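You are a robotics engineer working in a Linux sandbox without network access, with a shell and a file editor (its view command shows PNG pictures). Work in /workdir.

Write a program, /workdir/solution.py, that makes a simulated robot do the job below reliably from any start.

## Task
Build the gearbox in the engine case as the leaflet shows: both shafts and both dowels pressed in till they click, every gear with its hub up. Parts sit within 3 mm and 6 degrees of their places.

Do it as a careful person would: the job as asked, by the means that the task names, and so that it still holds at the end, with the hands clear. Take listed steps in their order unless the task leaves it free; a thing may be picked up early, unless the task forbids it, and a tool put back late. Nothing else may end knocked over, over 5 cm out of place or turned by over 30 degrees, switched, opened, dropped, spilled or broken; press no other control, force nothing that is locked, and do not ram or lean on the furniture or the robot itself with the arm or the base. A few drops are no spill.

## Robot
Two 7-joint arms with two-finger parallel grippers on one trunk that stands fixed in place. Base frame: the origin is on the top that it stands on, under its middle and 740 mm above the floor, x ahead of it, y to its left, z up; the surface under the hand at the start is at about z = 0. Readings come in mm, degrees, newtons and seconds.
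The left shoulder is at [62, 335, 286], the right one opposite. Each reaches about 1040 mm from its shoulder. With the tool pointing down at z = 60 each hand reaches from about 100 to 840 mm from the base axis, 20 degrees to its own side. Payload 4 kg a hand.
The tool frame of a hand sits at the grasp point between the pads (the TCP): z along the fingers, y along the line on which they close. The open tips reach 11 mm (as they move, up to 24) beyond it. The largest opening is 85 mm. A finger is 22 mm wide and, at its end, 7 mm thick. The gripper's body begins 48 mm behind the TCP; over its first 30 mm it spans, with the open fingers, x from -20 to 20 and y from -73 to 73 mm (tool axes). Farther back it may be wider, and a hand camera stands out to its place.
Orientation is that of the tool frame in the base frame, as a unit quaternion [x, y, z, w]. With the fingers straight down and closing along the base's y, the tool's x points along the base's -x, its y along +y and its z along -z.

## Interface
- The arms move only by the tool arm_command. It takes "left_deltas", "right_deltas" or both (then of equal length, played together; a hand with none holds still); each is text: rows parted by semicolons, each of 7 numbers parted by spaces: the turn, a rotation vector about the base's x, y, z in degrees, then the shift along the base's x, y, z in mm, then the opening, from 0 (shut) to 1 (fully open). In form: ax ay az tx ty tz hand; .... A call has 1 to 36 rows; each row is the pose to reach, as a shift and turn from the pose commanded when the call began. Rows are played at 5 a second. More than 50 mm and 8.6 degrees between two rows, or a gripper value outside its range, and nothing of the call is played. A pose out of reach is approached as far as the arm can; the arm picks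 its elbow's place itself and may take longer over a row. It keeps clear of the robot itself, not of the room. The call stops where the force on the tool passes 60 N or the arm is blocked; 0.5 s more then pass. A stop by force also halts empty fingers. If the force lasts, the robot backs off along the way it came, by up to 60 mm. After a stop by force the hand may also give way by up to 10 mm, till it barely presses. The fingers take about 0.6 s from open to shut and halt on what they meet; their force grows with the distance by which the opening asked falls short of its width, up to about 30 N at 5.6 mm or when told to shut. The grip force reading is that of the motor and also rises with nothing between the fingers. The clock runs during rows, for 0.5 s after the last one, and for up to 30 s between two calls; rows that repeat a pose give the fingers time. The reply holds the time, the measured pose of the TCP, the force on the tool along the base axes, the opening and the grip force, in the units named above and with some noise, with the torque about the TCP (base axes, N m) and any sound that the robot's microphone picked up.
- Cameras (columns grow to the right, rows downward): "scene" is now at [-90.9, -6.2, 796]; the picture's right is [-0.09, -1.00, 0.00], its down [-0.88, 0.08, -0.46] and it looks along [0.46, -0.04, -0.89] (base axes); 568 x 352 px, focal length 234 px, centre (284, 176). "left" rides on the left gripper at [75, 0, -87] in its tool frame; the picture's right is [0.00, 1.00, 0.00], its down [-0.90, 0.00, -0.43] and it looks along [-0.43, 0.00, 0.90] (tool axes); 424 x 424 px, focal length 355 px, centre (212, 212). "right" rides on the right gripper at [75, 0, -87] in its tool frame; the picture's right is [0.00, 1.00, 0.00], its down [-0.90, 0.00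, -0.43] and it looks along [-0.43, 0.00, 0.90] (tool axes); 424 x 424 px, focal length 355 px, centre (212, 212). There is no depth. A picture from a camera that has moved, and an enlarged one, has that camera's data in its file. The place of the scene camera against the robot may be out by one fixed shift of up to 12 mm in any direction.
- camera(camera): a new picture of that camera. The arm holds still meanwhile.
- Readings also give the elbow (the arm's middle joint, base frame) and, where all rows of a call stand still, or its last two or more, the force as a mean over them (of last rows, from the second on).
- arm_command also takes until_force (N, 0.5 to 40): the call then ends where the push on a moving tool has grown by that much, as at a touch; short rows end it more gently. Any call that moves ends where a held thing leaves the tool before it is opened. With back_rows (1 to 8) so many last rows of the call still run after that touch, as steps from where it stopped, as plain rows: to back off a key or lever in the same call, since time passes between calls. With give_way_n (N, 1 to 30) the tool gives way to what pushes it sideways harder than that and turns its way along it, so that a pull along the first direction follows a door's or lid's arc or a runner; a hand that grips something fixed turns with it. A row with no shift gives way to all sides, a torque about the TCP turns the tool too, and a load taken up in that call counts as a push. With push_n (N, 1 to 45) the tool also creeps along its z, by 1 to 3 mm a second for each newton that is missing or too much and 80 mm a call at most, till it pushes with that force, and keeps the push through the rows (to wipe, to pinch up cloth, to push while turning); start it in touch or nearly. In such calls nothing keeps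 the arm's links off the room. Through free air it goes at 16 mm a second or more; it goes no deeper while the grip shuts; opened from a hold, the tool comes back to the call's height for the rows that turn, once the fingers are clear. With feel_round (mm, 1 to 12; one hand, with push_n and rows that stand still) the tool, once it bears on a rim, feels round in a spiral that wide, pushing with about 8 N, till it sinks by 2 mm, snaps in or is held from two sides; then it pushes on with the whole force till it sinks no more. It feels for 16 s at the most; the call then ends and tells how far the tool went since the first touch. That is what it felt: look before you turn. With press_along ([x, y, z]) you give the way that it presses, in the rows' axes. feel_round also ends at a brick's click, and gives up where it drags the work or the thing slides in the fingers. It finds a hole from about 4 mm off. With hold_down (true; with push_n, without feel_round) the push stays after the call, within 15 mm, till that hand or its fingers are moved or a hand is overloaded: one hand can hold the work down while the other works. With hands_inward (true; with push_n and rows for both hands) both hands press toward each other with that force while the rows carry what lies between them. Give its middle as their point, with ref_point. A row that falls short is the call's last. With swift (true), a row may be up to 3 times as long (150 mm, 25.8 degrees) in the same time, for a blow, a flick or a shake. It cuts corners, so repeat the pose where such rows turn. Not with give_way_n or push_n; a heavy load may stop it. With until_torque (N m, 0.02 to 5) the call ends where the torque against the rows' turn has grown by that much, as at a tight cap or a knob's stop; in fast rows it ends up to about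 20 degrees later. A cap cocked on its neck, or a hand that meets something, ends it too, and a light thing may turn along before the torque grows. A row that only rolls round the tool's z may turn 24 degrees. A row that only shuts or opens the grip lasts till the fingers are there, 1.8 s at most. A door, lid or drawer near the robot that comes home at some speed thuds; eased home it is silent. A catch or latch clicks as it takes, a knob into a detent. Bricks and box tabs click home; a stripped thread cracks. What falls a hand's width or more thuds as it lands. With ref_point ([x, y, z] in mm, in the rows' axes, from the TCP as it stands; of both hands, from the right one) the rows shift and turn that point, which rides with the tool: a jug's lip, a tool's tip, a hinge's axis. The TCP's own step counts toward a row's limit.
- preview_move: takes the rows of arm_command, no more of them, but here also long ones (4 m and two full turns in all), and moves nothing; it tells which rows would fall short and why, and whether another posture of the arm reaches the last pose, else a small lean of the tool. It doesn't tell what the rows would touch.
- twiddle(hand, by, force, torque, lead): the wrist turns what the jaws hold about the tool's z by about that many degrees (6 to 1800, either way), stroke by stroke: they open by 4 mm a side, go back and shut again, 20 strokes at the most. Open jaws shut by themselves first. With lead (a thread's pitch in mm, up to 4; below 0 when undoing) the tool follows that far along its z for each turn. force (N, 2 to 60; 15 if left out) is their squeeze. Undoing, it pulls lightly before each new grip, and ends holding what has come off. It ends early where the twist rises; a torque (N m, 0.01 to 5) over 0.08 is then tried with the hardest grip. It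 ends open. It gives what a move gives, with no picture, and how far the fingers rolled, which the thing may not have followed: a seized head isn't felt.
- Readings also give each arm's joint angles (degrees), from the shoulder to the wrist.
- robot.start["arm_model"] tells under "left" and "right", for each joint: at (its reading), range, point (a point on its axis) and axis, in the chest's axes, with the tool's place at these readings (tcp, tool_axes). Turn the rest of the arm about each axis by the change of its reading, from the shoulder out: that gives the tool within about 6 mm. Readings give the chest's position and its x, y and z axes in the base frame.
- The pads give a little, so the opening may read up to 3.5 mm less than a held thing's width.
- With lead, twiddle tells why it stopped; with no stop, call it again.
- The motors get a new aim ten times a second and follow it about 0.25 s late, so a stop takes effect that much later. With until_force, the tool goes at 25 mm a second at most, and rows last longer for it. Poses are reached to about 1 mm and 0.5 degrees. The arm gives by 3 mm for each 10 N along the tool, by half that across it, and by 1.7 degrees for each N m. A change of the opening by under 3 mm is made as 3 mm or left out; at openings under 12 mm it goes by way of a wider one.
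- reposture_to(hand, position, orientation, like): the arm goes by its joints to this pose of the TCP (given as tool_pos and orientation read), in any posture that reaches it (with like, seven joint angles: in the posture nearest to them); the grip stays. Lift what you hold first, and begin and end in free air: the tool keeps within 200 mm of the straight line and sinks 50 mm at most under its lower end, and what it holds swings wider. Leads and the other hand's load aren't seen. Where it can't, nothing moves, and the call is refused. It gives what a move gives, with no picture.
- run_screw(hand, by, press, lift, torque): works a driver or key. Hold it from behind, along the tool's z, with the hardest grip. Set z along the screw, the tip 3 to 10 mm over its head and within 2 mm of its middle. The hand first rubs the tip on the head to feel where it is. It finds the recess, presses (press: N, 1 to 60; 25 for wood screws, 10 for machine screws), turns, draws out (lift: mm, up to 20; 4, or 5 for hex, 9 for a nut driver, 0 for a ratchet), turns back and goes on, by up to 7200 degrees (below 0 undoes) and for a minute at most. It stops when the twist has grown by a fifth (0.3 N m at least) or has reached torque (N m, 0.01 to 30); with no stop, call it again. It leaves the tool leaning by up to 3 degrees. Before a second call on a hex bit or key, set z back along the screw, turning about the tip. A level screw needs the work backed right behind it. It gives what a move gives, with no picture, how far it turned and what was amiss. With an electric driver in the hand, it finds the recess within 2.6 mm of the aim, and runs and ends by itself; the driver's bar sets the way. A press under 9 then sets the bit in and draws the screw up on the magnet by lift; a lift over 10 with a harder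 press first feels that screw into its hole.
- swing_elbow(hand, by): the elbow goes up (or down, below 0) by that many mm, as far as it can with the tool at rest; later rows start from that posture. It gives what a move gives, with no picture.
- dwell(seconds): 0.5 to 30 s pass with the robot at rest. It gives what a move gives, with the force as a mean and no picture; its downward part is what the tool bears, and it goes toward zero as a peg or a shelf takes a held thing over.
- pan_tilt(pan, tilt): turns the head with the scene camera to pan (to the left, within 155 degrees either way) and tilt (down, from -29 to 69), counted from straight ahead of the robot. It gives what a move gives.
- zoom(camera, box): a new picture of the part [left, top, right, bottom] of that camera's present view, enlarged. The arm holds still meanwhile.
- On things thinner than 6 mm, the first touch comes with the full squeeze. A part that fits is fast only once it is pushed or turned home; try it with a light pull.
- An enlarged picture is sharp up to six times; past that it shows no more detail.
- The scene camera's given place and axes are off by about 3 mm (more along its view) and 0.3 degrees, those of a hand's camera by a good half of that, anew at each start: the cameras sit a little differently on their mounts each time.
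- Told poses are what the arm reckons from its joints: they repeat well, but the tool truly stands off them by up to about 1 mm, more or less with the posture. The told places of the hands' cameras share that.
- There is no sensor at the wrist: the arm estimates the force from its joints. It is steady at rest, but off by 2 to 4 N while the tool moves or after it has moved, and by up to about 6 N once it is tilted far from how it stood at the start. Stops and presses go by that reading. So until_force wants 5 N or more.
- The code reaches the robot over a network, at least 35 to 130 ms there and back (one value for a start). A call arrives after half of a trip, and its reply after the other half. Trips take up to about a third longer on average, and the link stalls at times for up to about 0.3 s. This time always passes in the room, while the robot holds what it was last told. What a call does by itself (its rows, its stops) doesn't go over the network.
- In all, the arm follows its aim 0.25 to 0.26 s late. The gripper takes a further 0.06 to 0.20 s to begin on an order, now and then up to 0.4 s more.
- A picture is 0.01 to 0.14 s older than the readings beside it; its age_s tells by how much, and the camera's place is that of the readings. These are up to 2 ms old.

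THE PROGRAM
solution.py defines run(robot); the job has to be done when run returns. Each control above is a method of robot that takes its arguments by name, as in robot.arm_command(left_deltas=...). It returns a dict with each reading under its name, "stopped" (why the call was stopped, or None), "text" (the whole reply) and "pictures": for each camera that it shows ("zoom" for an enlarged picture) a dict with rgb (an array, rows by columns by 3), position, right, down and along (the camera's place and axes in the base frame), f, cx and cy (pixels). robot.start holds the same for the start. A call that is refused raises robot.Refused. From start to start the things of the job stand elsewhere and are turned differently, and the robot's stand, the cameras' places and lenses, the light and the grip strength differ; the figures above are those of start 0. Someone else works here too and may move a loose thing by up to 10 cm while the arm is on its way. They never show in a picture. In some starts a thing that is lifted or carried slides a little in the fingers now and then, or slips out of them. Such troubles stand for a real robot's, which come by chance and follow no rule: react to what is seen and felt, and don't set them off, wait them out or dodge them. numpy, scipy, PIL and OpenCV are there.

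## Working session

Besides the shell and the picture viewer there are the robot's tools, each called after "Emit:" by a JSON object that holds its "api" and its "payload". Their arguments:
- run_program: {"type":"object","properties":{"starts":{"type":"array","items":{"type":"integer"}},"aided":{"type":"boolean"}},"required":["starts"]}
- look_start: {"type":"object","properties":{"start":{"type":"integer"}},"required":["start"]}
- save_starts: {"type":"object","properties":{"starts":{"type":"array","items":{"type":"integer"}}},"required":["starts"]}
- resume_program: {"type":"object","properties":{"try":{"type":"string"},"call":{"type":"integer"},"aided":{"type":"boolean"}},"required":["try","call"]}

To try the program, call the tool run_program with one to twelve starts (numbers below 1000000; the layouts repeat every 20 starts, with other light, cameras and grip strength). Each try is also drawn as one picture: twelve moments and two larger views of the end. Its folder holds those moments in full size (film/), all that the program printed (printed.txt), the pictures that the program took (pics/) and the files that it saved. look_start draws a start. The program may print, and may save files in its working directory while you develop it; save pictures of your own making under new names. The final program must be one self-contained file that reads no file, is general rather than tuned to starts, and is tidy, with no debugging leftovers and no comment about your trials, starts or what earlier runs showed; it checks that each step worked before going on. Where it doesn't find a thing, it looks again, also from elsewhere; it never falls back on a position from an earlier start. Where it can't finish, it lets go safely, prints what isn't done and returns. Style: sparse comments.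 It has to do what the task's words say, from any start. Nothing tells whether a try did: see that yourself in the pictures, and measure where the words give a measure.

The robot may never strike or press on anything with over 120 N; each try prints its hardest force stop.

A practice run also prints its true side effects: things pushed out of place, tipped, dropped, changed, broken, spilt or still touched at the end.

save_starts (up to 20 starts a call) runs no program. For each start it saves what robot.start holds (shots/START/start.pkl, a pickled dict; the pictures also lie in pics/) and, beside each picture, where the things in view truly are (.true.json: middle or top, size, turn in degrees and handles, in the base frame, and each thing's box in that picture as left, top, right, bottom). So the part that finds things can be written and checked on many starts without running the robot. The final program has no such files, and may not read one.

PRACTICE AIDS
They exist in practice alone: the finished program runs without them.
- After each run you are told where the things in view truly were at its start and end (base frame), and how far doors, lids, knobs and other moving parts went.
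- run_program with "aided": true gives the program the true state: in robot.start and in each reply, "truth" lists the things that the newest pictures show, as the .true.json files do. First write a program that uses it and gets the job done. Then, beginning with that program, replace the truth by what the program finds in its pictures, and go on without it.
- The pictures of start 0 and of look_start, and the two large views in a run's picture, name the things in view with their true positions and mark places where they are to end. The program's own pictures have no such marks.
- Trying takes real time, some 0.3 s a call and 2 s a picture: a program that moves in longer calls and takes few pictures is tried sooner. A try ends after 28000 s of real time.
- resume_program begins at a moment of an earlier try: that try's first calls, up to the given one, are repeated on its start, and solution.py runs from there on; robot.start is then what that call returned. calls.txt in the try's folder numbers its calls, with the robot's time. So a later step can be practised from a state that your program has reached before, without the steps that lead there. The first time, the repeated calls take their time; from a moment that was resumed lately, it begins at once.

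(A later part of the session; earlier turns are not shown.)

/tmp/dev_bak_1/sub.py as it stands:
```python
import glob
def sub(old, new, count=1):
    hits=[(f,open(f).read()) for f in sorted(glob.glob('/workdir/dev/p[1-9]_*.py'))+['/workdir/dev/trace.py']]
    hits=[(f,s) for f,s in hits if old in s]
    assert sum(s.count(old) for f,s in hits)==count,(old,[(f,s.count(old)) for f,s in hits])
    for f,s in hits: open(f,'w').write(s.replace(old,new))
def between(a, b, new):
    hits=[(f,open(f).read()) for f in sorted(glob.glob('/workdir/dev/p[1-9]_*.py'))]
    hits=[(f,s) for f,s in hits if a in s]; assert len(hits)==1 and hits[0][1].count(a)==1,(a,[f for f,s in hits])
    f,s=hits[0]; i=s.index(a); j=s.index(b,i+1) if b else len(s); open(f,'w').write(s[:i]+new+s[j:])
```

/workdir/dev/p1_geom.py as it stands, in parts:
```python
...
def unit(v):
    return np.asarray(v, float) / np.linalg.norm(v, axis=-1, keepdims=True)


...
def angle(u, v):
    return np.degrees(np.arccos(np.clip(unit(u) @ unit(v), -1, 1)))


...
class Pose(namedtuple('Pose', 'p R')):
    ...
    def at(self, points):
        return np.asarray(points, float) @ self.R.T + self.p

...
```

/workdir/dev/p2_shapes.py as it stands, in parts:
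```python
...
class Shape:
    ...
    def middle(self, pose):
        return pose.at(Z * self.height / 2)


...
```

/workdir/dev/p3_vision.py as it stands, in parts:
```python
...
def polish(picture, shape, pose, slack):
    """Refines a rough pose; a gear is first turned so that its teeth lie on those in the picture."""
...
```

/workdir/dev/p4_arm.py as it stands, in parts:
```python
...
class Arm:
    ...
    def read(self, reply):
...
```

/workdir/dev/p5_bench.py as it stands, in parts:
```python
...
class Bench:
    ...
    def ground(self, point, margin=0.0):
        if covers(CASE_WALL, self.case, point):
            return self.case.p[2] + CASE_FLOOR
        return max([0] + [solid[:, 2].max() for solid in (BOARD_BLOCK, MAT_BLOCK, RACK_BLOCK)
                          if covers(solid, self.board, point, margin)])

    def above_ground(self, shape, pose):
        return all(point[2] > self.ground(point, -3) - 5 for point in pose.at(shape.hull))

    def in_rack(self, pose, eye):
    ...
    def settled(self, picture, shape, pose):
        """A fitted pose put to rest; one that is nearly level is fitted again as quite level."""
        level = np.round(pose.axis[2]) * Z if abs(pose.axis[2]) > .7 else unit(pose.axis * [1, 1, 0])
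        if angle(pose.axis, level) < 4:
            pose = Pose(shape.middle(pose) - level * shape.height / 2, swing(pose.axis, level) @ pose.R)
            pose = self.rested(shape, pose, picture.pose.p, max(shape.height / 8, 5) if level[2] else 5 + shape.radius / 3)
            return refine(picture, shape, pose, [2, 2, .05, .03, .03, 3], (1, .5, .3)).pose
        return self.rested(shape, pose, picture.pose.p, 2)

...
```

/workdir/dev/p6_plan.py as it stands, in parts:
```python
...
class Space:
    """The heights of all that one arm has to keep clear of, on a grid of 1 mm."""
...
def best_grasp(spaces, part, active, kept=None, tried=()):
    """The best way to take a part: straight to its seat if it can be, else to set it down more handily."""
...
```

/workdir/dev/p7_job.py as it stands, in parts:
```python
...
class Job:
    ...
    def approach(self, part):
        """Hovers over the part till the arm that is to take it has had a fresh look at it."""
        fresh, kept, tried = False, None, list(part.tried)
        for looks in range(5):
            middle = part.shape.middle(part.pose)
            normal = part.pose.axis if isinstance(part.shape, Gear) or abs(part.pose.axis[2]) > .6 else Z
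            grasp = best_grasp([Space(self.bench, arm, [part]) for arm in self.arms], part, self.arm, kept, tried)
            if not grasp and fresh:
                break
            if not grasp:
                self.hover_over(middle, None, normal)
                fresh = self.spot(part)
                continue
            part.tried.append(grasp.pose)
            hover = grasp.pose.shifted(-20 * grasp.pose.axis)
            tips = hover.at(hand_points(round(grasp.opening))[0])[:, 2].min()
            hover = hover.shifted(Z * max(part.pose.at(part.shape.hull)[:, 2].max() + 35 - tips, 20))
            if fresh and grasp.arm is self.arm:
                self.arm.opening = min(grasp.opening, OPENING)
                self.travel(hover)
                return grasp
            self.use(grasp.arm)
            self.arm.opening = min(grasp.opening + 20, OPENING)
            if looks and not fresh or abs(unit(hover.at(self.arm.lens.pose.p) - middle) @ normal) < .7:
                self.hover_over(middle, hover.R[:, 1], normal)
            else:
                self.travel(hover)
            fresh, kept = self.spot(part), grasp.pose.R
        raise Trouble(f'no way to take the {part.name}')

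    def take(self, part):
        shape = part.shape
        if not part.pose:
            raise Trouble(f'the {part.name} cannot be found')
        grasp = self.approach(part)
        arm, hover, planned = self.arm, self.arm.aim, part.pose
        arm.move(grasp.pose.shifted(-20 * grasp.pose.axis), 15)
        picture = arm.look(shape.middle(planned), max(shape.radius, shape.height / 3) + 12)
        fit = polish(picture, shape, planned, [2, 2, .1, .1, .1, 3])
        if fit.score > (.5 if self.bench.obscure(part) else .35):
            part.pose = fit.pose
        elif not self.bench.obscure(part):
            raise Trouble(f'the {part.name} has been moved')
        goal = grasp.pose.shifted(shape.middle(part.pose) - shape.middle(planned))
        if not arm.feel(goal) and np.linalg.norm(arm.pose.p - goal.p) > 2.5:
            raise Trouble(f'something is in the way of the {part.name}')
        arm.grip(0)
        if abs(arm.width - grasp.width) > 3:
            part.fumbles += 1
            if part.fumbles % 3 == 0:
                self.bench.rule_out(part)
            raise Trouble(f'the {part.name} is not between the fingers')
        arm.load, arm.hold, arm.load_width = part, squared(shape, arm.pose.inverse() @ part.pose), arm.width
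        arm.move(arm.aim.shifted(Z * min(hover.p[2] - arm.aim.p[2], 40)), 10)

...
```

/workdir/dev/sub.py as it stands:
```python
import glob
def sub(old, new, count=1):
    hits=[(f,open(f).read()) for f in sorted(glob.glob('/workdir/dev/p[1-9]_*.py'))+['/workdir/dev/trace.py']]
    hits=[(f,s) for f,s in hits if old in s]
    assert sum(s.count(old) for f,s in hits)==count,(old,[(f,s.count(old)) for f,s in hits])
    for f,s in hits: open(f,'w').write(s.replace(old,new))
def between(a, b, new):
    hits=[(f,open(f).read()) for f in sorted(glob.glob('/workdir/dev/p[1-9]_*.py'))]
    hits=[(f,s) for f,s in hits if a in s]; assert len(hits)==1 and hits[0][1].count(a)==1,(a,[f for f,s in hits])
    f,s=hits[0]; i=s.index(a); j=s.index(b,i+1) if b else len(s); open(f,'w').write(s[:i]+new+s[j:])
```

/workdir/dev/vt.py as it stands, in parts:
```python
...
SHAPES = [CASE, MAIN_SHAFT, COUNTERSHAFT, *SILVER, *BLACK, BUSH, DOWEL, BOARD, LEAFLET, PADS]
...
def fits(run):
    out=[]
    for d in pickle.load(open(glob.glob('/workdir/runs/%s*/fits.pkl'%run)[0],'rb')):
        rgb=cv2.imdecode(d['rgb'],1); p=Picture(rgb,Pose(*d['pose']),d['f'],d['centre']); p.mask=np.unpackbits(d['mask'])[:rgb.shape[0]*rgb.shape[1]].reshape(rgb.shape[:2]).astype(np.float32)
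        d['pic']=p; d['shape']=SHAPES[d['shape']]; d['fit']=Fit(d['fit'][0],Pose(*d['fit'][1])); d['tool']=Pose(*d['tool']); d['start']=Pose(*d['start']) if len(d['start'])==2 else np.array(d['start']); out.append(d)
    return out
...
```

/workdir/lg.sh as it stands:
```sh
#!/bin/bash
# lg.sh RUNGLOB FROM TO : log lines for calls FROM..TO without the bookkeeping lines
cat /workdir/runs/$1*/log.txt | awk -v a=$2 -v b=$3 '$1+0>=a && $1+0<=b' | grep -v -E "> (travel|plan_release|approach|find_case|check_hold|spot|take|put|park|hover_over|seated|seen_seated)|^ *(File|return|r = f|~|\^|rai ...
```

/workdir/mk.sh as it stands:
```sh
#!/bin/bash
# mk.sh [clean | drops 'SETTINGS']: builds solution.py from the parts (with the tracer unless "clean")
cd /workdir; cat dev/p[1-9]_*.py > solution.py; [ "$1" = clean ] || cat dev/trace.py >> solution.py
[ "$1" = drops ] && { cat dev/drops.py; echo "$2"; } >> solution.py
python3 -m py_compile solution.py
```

View /tmp/m.png

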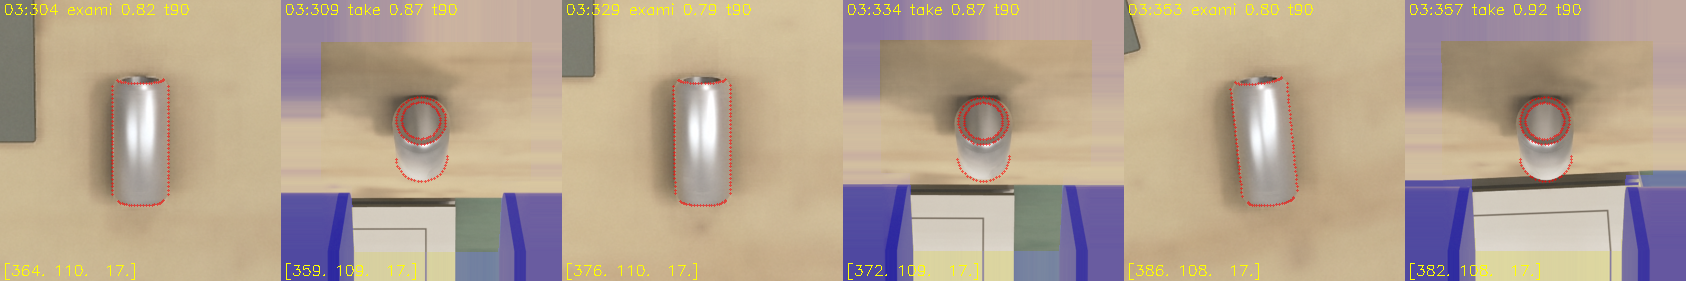

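```bash
cd /workdir && python3 - <<'E'
exec(open('dev/sub.py').read())
sub('''        fit = polish(picture, shape, planned, [2, 2, .1, .1, .1, 3])
''','''        grazing = 1 - unit(shape.middle(planned) - picture.pose.p)[2] ** 2
        fit = polish(picture, shape, planned, [2 - grazing, 2 - grazing, .1 + 1.5 * grazing ** 2, .1, .1, 3])
''')
E
cat > /tmp/c3.py <<'E'
exec(open('/workdir/dev/vt.py').read())
for run in sys.argv[1:]:
  for d in fits(run):
    if d['where']=='take' and d['fn']=='polish':
        p,sh,pl=d['pic'],d['shape'],d['start']; g=1-unit(sh.middle(pl)-p.pose.p)[2]**2
        f=polish(p,sh,pl,[2-g,2-g,.1+1.5*g**2,.1,.1,3])
        if g>.45: print(run,d['n'],SHAPES.index(sh),'g %.2f'%g,'old %.2f'%d['fit'].score,(sh.middle(d['fit'].pose)-sh.middle(pl)).round(1),'new %.2f'%f.score,(sh.middle(f.pose)-sh.middle(pl)).round(1))
E
python3 /tmp/c3.py 032_start10{0,1,3,4,5,7,8,9}; ./lg.sh 032_start104 255 300 200
```

```text
032_start100 145 8 g 0.57 old 0.80 [0.3 0.4 0. ] new 0.80 [0.5 0.2 0.3]
032_start100 253 11 g 0.91 old 0.64 [ 1.2 -2.   0.1] new 0.85 [1.6 2.3 1.5]
032_start100 349 11 g 0.92 old 0.88 [0.5 0.  0. ] new 0.89 [0.9 0.7 0.3]
032_start101 208 10 g 0.56 old 0.95 [ 0.2 -0.3  0. ] new 0.95 [ 0.3 -0.4  0.2]
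032_start101 227 11 g 0.49 old 0.82 [-0.  0. -0.] new 0.82 [-0.2 -0.  -0.2]
032_start101 245 11 g 0.92 old 0.90 [-0.4 -1.   0.1] new 0.90 [-1.3 -1.3  0.4]
032_start103 145 8 g 0.57 old 0.67 [-0.  -0.2 -0.1] new 0.70 [-0.9 -0.7 -1. ]
032_start103 172 6 g 0.59 old 0.61 [ 0.3 -0.  -0.1] new 0.64 [-0.7  0.  -0.9]
032_start103 309 11 g 0.92 old 0.87 [-4.7 -1.  -0. ] new 0.88 [-1.7 -1.  -1. ]
032_start103 334 11 g 0.92 old 0.87 [-4.2 -0.7 -0. ] new 0.86 [-1.7 -0.6 -0.9]
032_start103 357 11 g 0.92 old 0.92 [-4.4  0.2 -0.1] new 0.92 [-1.3 -0.3 -1.1]
032_start104 146 8 g 0.58 old 0.75 [-0.8  0.  -0. ] new 0.75 [-0.8  0.   0. ]
032_start104 194 9 g 0.58 old 0.90 [-0.4 -0.3  0. ] new 0.90 [-0.5 -0.3  0.1]
032_start104 216 10 g 0.72 old 0.92 [ 0.4  0.1 -0. ] new 0.93 [ 0.1  0.1 -0.2]
032_start104 314 11 g 0.92 old 0.83 [-0.5  0.7  0.1] new 0.85 [ 0.4 -0.8  0.6]
032_start104 356 11 g 0.92 old 0.85 [-0.3  0.9  0.1] new 0.86 [0.1 1.5 0.3]
032_start105 148 8 g 0.63 old 0.00 [-0.7  0.1  0. ] new 0.00 [-0.6  0.2  0.1]
032_start105 239 10 g 0.56 old 0.96 [-0.2  0.   0. ] new 0.96 [-0.2  0.   0.1]
032_start105 265 11 g 0.92 old 0.90 [-0.5 -0.3  0. ] new 0.90 [-0.2  0.3  0.2]
032_start105 315 11 g 0.85 old 0.72 [-0.6 -1.   0. ] new 0.74 [-1.4 -0.8  0.4]
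032_start107 146 8 g 0.87 old 0.70 [ 0.4 -0.6 -0.1] new 0.71 [-0.2 -1.  -0.3]
032_start107 188 9 g 0.59 old 0.88 [ 0.1 -0.2 -0. ] new 0.88 [ 0.4 -0.2 -0.2]
032_start107 230 11 g 0.80 old 0.82 [ 1.5 -1.  -0. ] new 0.83 [ 0.6 -1.2 -0.5]
032_start107 305 11 g 0.80 old 0.85 [ 0.8 -1.  -0. ] new 0.85 [ 0.8 -0.3 -0.3]
032_start107 366 11 g 0.91 old 0.83 [0.3 0.9 0. ] new 0.84 [0.5 1.1 0.1]
032_start108 164 6 g 0.75 old 0.85 [-0.3 -0.3 -0. ] new 0.85 [-0.4 -0.3 -0.1]
032_start108 220 11 g 0.81 old 0.89 [-1.3  1.4  0. ] new 0.91 [-1.3 -0.8  1.1]
032_start108 276 11 g 0.80 old 0.87 [0.3 0.  0. ] new 0.87 [0.4 0.  0.1]
032_start109 66 3 g 0.51 old 0.87 [-0.4  0.1  0. ] new 0.87 [-0.4  0.1  0. ]
032_start109 147 8 g 0.72 old -0.01 [-0.   0.2 -0. ] new -0.01 [-0.   0.2 -0. ]
032_start109 191 8 g 0.73 old 0.71 [ 0.3 -0.  -0.1] new 0.73 [-0.3  0.7 -0.7]
032_start109 272 11 g 0.91 old 0.75 [ 0.4 -1.   0. ] new 0.76 [ 0.5 -1.5  0.2]
032_start109 412 11 g 0.91 old 0.78 [ 0.4 -0.6  0. ] new 0.80 [ 0.6 -1.3  0.3]
255 459.1 ~ find 0.95 [500.8 176.4 4.5] moved [-0.8 1. 3.7] tilt 89.9
255 459.1 ~ refine 0.95 [500.5 176.4 5. ] moved [ 0. -0. -0.] tilt 90.0
255 459.1 = True TRUE [501.0, 177.0, 5.0] t90 err [-0.5 -0.6 -0. ] t90
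256 461.3 . arm r [501.6 176.1 70. ] az177 t0.3 F [-1.5 -0.1 0.4] w 56.3 
257 465.4 . rep r [ 486.5 -122.4 197.3] az89 t0.2 F [ 0. -1.4 0.2] w 56.3 
258 469.4 . rep r [ 259.7 -319.9 200. ] az0 t0.2 F [ 0.3 -0.1 0.8] w 56.3 
259 472.7 . rep r [ 150. -475.1 280.3] az-20 t0.3 F [-0.6 -0.7 -1. ] w 56.3 
260 473.7 . arm r [ 150.2 -475. 280.1] az-20 t0.3 F [-0.6 -0.7 -1. ] w 56.3 
261 477.0 . rep l [290.5 473.6 285.7] az43 t0.2 F [-0.6 0.3 0.7] w 34.6 
262 480.3 . rep l [433.5 365.3 263.8] az66 t0.6 F [-0.1 -0.2 0.6] w 34.6 
263 483.5 . rep l [500.6 161.5 214.5] az90 t0.3 F [0.4 0.5 0. ] w 34.6 
264 484.5 . arm l [500.6 161.7 215. ] az90 t0.3 F [0.4 0.6 0. ] w 34.6 
264 484.5 > examine first dowel
265 484.5 ~ find 0.82 [501.8 175.2 0.7] moved [ 1.3 -1.2 -4.3] tilt 82.6
265 484.5 = True TRUE [501.0, 177.0, 5.0] t90 err [ 0.8 -1.8 -4.3] t83
266 492.7 . rep l [433. 365.9 263.4] az67 t0.6 F [ 0. -0.8 0.5] w 34.6 
267 495.9 . rep l [291.9 473.4 285.7] az43 t0.6 F [-0.1 -0.2 1.4] w 34.6 
268 499.1 . rep l [150.1 474.7 280.3] az20 t0.2 F [2.4 1. 0.3] w 34.6 
269 500.1 . arm l [150.3 474.8 280.3] az20 t0.2 F [2.6 0.6 0.3] w 34.6 
270 503.5 . rep r [ 260.2 -319.6 200.1] az0 t0.2 F [-1.3 -1.3 1. ] w 56.3 
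271 507.6 . rep r [ 487. -123.1 197.6] az88 t0.2 F [ 0. -0.2 -0.5] w 56.3 
272 511.6 . rep r [502.1 175.9 70.2] az176 t0.0 F [ 0.4 -0.7 1.2] w 56.3 
273 512.6 . arm r [501.4 174.8 65.7] az176 t0.0 F [0.2 0.2 0.4] w 56.3 
273 512.6 > examine first dowel
274 512.6 ~ find 0.95 [500.7 176.5 4.3] moved [-1.1 1.3 3.6] tilt 89.5
274 512.6 ~ refine 0.95 [500.4 176.5 5. ] moved [ 0. -0. -0.] tilt 90.0
274 512.6 = True TRUE [501.0, 177.0, 5.0] t90 err [-0.6 -0.5 -0. ] t90
274 512.6 TROUBLE no way to take the first dowel
274 512.6 > recover first dowel
275 514.1 . arm r [501.4 174.7 65.4] az176 t0.0 F [0.2 0.1 0.4] w 66.6 
275 514.1 > survey 
276 515.2 . arm r [502.1 175.5 69.8] az176 t0.0 F [0.5 0.1 1.9] w 66.6 
277 516.3 . arm r [502. 175.2 79.6] az176 t0.0 F [-0.2 0.6 0.5] w 66.6 
278 520.4 . rep r [ 486.9 -123.4 202. ] az89 t0.5 F [-0.2 0.6 0.6] w 66.6 
279 524.4 . rep r [ 259.6 -320.6 199.6] az-0 t0.2 F [-0.4 0.2 1.6] w 66.6 
280 527.7 . rep r [ 149.7 -474.9 280. ] az-20 t0.3 F [1. 1.5 1. ] w 66.6 
281 528.7 . arm r [ 149.9 -474.9 279.9] az-20 t0.3 F [1. 1.5 1. ] w 66.6 
288 529.8 first dowel (array([500.4, 176.5, 5. ]), 90)
288 529.8 second dowel (array([310.8, 117.7, 17.4]), 92)
288 529.8 case [325.9 -61.9 14. ] scene [-0.2 -3.5 -5.6] lens [array([ 74.5, -1. , -84.6]), array([ 73.2, -2. , -85. ])]
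288 529.8 > advance first dowel
289 535.5 . rep l [290.7 473.2 286.2] az43 t0.1 F [-0.5 0.2 0.4] w 34.6 
290 538.8 . rep l [433.4 365.2 264. ] az67 t0.5 F [-0.1 0.8 1.7] w 34.6 
291 542.0 . rep l [500.6 161.7 214.4] az90 t0.3 F [0.5 0.2 1.1] w 34.6 
292 543.0 . arm l [500.6 162. 214.8] az90 t0.3 F [0.4 0.4 1.2] w 34.6 
292 543.0 > examine first dowel
293 543.0 ~ find 0.81 [501.4 176.7 4.1] moved [ 1. 0.2 -0.9] tilt 91.9
293 543.0 ~ refine 0.81 [501.4 177. 5. ] moved [0. 0.1 0. ] tilt 90.0
293 543.0 = True TRUE [501.0, 177.0, 5.0] t90 err [ 0.4 -0. 0. ] t90
294 553.7 . rep l [512.7 183.5 131.7] az45 t9.0 F [1. 0.6 0.6] w 34.6 
295 556.3 . rep l [493. 177.3 70.4] az-3 t15.1 F [0.7 0.1 1.3] w 34.6 
296 557.3 . arm l [493. 177.3 70.6] az-3 t15.0 F [0.8 0.4 1.3] w 34.6 
296 557.3 = grasp 15.4 left [497.8 177.2 27.2] w 22 open 36
297 559.0 . arm l [492.6 177.2 46.3] az-3 t14.9 F [0.4 0.1 1.9] w 37.1 
298 559.0 ~ polish 0.91 [501. 176.6 5. ] moved [-0.4 -0.4 0. ] tilt 90.0
299 560.7 . arm l {'uf': 8} [497.9 177.2 27.1] az-3 t14.9 F [0.7 0.1 2.2] w 37.1 
300 562.0 . arm l [497.8 177.1 26.9] az-3 t14.9 F [1.1 0.3 1.3] w 22.1 
```

```bash
cd /workdir && python3 - <<'E'
exec(open('dev/sub.py').read())
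sub('''            grasp = best_grasp([Space(self.bench, arm, [part]) for arm in self.arms], part, self.arm, kept, tried)
''','''            choices = [[self.arm], self.arms] if fresh and looks > 1 else [self.arms]
            grasps = (best_grasp([Space(self.bench, arm, [part]) for arm in arms], part, self.arm, kept, tried) for arms in choices)
            grasp = next(filter(None, grasps), None)
''')
sub('''        if angle(pose.axis, level) < 4:
''','''        if angle(pose.axis, level) < (4 if self.above_ground(shape, pose, 2) else 10):
''')
sub('''    def above_ground(self, shape, pose):
        return all(point[2] > self.ground(point, -3) - 5 for point in pose.at(shape.hull))
''','''    def above_ground(self, shape, pose, leeway=5):
        return all(point[2] > self.ground(point, -3) - leeway for point in pose.at(shape.hull))
''')
E
./lg.sh 032_start102 196 215 200 | head -50; ./lg.sh 032_start105 140 152 200;  ./lg.sh 032_start109 138 150 200
```

```text
196 307.6 . arm l {'uf': 8} [354.4 326. 39.3] az15 t0.3 F [ 1.7 -0.5 0.8] w 66.0 
197 309.3 . arm l [354.6 326.2 39.7] az15 t0.3 F [ 1.3 -1.3 1.5] w 52.1 
198 311.0 . arm l [354.7 326.4 79.1] az15 t0.3 F [ 0.4 -0.9 -1.2] w 52.1 
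198 311.0 = fit 2.0 [325.4 -3.2 86.4] open 64
199 312.8 . arm l [354.2 326.2 170.1] az15 t0.2 F [ 1. -2. -1.9] w 52.1 
200 315.8 . rep l [325.4 -2.8 167. ] az-75 t0.3 F [ 1.7 -1. 0.2] w 52.1 
201 316.7 . arm l [325.4 -3. 166.4] az-75 t0.1 F [ 1. -1.4 -0.1] w 52.1 
202 316.7 ~ refine 0.27 [326.9 38.5 26.6] moved [ 1.4 -0. -0.4] tilt 0.0
203 316.7 ~ refine 0.18 [315. 23.5 27. ] moved [ 1. 0.6 -0. ] tilt 0.0
203 316.7 ~ refine 0.38 [315. 24.9 27.4] moved [-0. 1.3 0.4] tilt 0.0
203 316.7 TROUBLE the case is not where it was
203 316.7 > recover large silver gear
203 316.7 > survey 
204 320.7 . rep l [363.4 349.7 249.6] az-27 t0.5 F [ 0.6 -1. -0.2] w 52.1 
205 323.7 . rep l [149.5 475.4 279.5] az20 t0.1 F [-0.6 -2.3 -3.1] w 52.1 
206 324.7 . arm l [149.7 475.4 279.5] az20 t0.1 F [-0.6 -2.2 -3.1] w 52.1 
213 325.7 large silver gear (array([149.7, 475.4, 265.5]), 0)
213 325.7 small black gear (array([475.1, 149.7, 20. ]), 0)
213 325.7 small silver gear (array([456.9, 34.7, 20.2]), 1)
213 325.7 middle black gear (array([ 195.3, -277.9, 8. ]), 0)
213 325.7 smallest silver gear (array([197.3, 181.4, 8.2]), 0)
213 325.7 large black gear (array([179.7, -61.6, 8.1]), 0)
213 325.7 bronze bush (array([ 475.2, -248.4, 18.1]), 3)
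213 325.7 first dowel (array([408.5, 203.1, 17.2]), 89)
213 325.7 second dowel (array([290.1, 199.6, 17.1]), 90)
213 325.7 case [325.5 38.5 14. ] scene [ 1.2 -0.4 -0.5] lens [array([ 76.9, -2.3, -85.3]), array([ 76.5, 2.6, -90.2])]
213 325.7 > advance large silver gear
213 325.7 = fit 2.0 [325.5 -3.2 86.4] open 64
214 331.6 . rep l [363.3 348.5 251.1] az-57 t0.4 F [-1.1 -0.8 -1. ] w 52.1 
215 335.1 . rep l [325.4 -3. 169.8] az225 t0.1 F [ 0.7 1.3 -1. ] w 52.1 
140 233.5 ~ polish 0.87 [274.1 -53.4 76.1] moved [-0.2 -0. 0.9] tilt 0.0
140 233.5 = True TRUE [275.0, -53.0, 76.0] t0 err [-0.7 -0.3 -0.8] None
140 233.5 > advance middle black gear
141 236.9 . rep l [ 253.3 -176.2 187.7] az-13 t10.7 F [3. 2.2 0. ] w 56.8 
142 239.9 . rep l [ 210.8 -288.1 218.2] az30 t20.0 F [ 2.5 2.2 -1.1] w 56.8 
143 241.1 . arm l [ 210.8 -288.1 218.3] az30 t20.0 F [ 2.5 2.2 -1. ] w 70.0 
143 241.1 > examine middle black gear
144 241.1 ~ find 0.64 [ 160.6 -321.7 14.7] moved [-0.3 -4.7 -1.7] tilt 32.3
144 241.1 ~ polish 0.22 [ 160.3 -321.9 13.9] moved [-0.2 -0.2 -0.8] tilt 30.8
144 241.1 ~ polish 0.24 [ 159.6 -322.3 12.6] moved [-1. -0.7 -2.1] tilt 31.0
144 241.1 ~ polish 0.26 [ 159.3 -322.5 12.1] moved [-1.2 -0.8 -2.7] tilt 31.6
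144 241.1 ~ polish 0.53 [ 158.9 -322.7 11.7] moved [-1.7 -1. -3. ] tilt 33.1
144 241.1 ~ polish 0.37 [ 160.4 -321.8 13.9] moved [-0.1 -0.1 -0.8] tilt 31.1
144 241.1 ~ polish 0.35 [ 158.3 -323. 10.7] moved [-2.3 -1.3 -4. ] tilt 37.6
144 241.1 ~ find 0.61 [ 161.9 -320.9 17.1] moved [-3.5 -6.5 -7.8] tilt 32.7
144 241.1 ~ find 0.66 [ 159.8 -322.2 13.2] moved [ 3.4 -2.5 5.4] tilt 32.0
144 241.1 ~ polish 0.22 [ 159.7 -322.3 12.7] moved [-0.1 -0.1 -0.5] tilt 30.6
144 241.1 ~ polish 0.24 [ 159. -322.7 11.5] moved [-0.8 -0.5 -1.7] tilt 30.8
144 241.1 ~ polish 0.26 [ 158.7 -322.8 11. ] moved [-1. -0.7 -2.2] tilt 31.3
144 241.1 ~ polish 0.53 [ 158.5 -322.9 11.2] moved [-1.2 -0.7 -2.1] tilt 32.9
144 241.1 ~ polish 0.39 [ 159.5 -322.4 12.3] moved [-0.3 -0.2 -0.9] tilt 31.0
144 241.1 ~ polish 0.34 [ 157.9 -323.3 10. ] moved [-1.9 -1.1 -3.3] tilt 37.3
144 241.1 = True TRUE [162.0, -321.0, 16.0] t32 err [-2.2 -1.2 -2.8] t32
145 247.4 . rep l [ 166.2 -307.4 93.4] az26 t26.4 F [ 1.3 1.8 -1.2] w 70.0 
146 248.8 . arm l [ 165.8 -307.4 93.4] az26 t26.3 F [ 1.3 1.8 -1.1] w 50.0 
146 248.8 = grasp 15.1 left [ 161.4 -315.2 33.4] w 36 open 50
147 250.2 . arm l [ 166.5 -307.4 51.3] az26 t26.3 F [-0.1 2.7 -1.5] w 50.0 
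148 250.2 ~ polish 0.00 [ 159. -322. 13.2] moved [-0.7 0.1 0. ] tilt 32.0
148 250.2 TROUBLE the middle black gear has been moved
148 250.2 > recover middle black gear
149 251.5 . arm l [ 166.4 -307.4 51.4] az26 t26.3 F [-0.2 2.8 -1.5] w 60.0 
149 251.5 > survey 
150 252.6 . arm l [ 165.6 -307.2 70.2] az26 t26.4 F [ 2.9 2.2 -1.5] w 60.0 
151 256.2 . rep l [473. 206.9 233.8] az17 t15.8 F [ 1.2 -0.3 -0.8] w 60.0 
152 259.7 . rep l [149.3 475.3 280.2] az20 t0.4 F [ 4.1 2.7 -0.3] w 60.0 
138 231.1 . rep l [406.6 333.8 264.3] az-13 t1.7 F [-0.6 0. 1.1] w 56.4 
139 234.2 . rep l [149.9 475. 279.5] az20 t0.2 F [0.7 0.1 0.7] w 56.4 
140 235.1 . arm l [150.3 475. 279.6] az20 t0.2 F [0.7 0.1 0.7] w 56.4 
141 237.6 . rep r [ 181.1 -369.5 218.4] az-0 t0.1 F [ 0.5 -2.2 -1. ] w 73.2 
142 238.6 . arm r [ 181.2 -369.6 218.4] az0 t0.1 F [ 0.1 -2.2 -0.8] w 70.0 
142 238.6 > examine middle black gear
143 238.6 ~ find 0.84 [ 198. -371.7 6.3] moved [ 1.8 -2. -1.9] tilt 0.8
143 238.6 ~ refine 0.82 [ 198.3 -371.7 8. ] moved [-0. 0.1 -0. ] tilt 0.0
143 238.6 = True TRUE [199.0, -371.0, 8.0] t0 err [-0.7 -0.7 -0. ] t0
144 242.9 . rep r [ 213.8 -371.4 74.6] az-0 t30.0 F [ 1.7 -2.9 1.7] w 70.0 
145 244.0 . arm r [ 213.7 -371.5 74.7] az-0 t30.0 F [ 1.8 -2.9 1.7] w 50.0 
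145 244.0 = grasp 10.2 right [ 203.6 -371.7 26.5] w 36 open 50
146 245.4 . arm r [ 213.2 -371.4 44.1] az0 t30.0 F [ 2.8 -1.8 0.2] w 50.0 
147 245.4 ~ polish -0.01 [ 198.3 -371.5 8. ] moved [-0. 0.2 -0. ] tilt 0.0
147 245.4 TROUBLE the middle black gear has been moved
147 245.4 > recover middle black gear
148 246.7 . arm r [ 213.3 -371.4 44.1] az-0 t30.0 F [ 2.8 -1.8 0.2] w 60.0 
148 246.7 > survey 
149 247.7 . arm r [ 213.3 -371.5 60.1] az-0 t30.0 F [ 1.7 -1.9 0.7] w 60.0 
150 250.8 . rep r [ 149.8 -475.1 279.9] az-20 t0.3 F [ 1.1 -1.4 0. ] w 60.0 
```

```bash
cd /workdir && ./mk.sh
```

```text
(no output)
```

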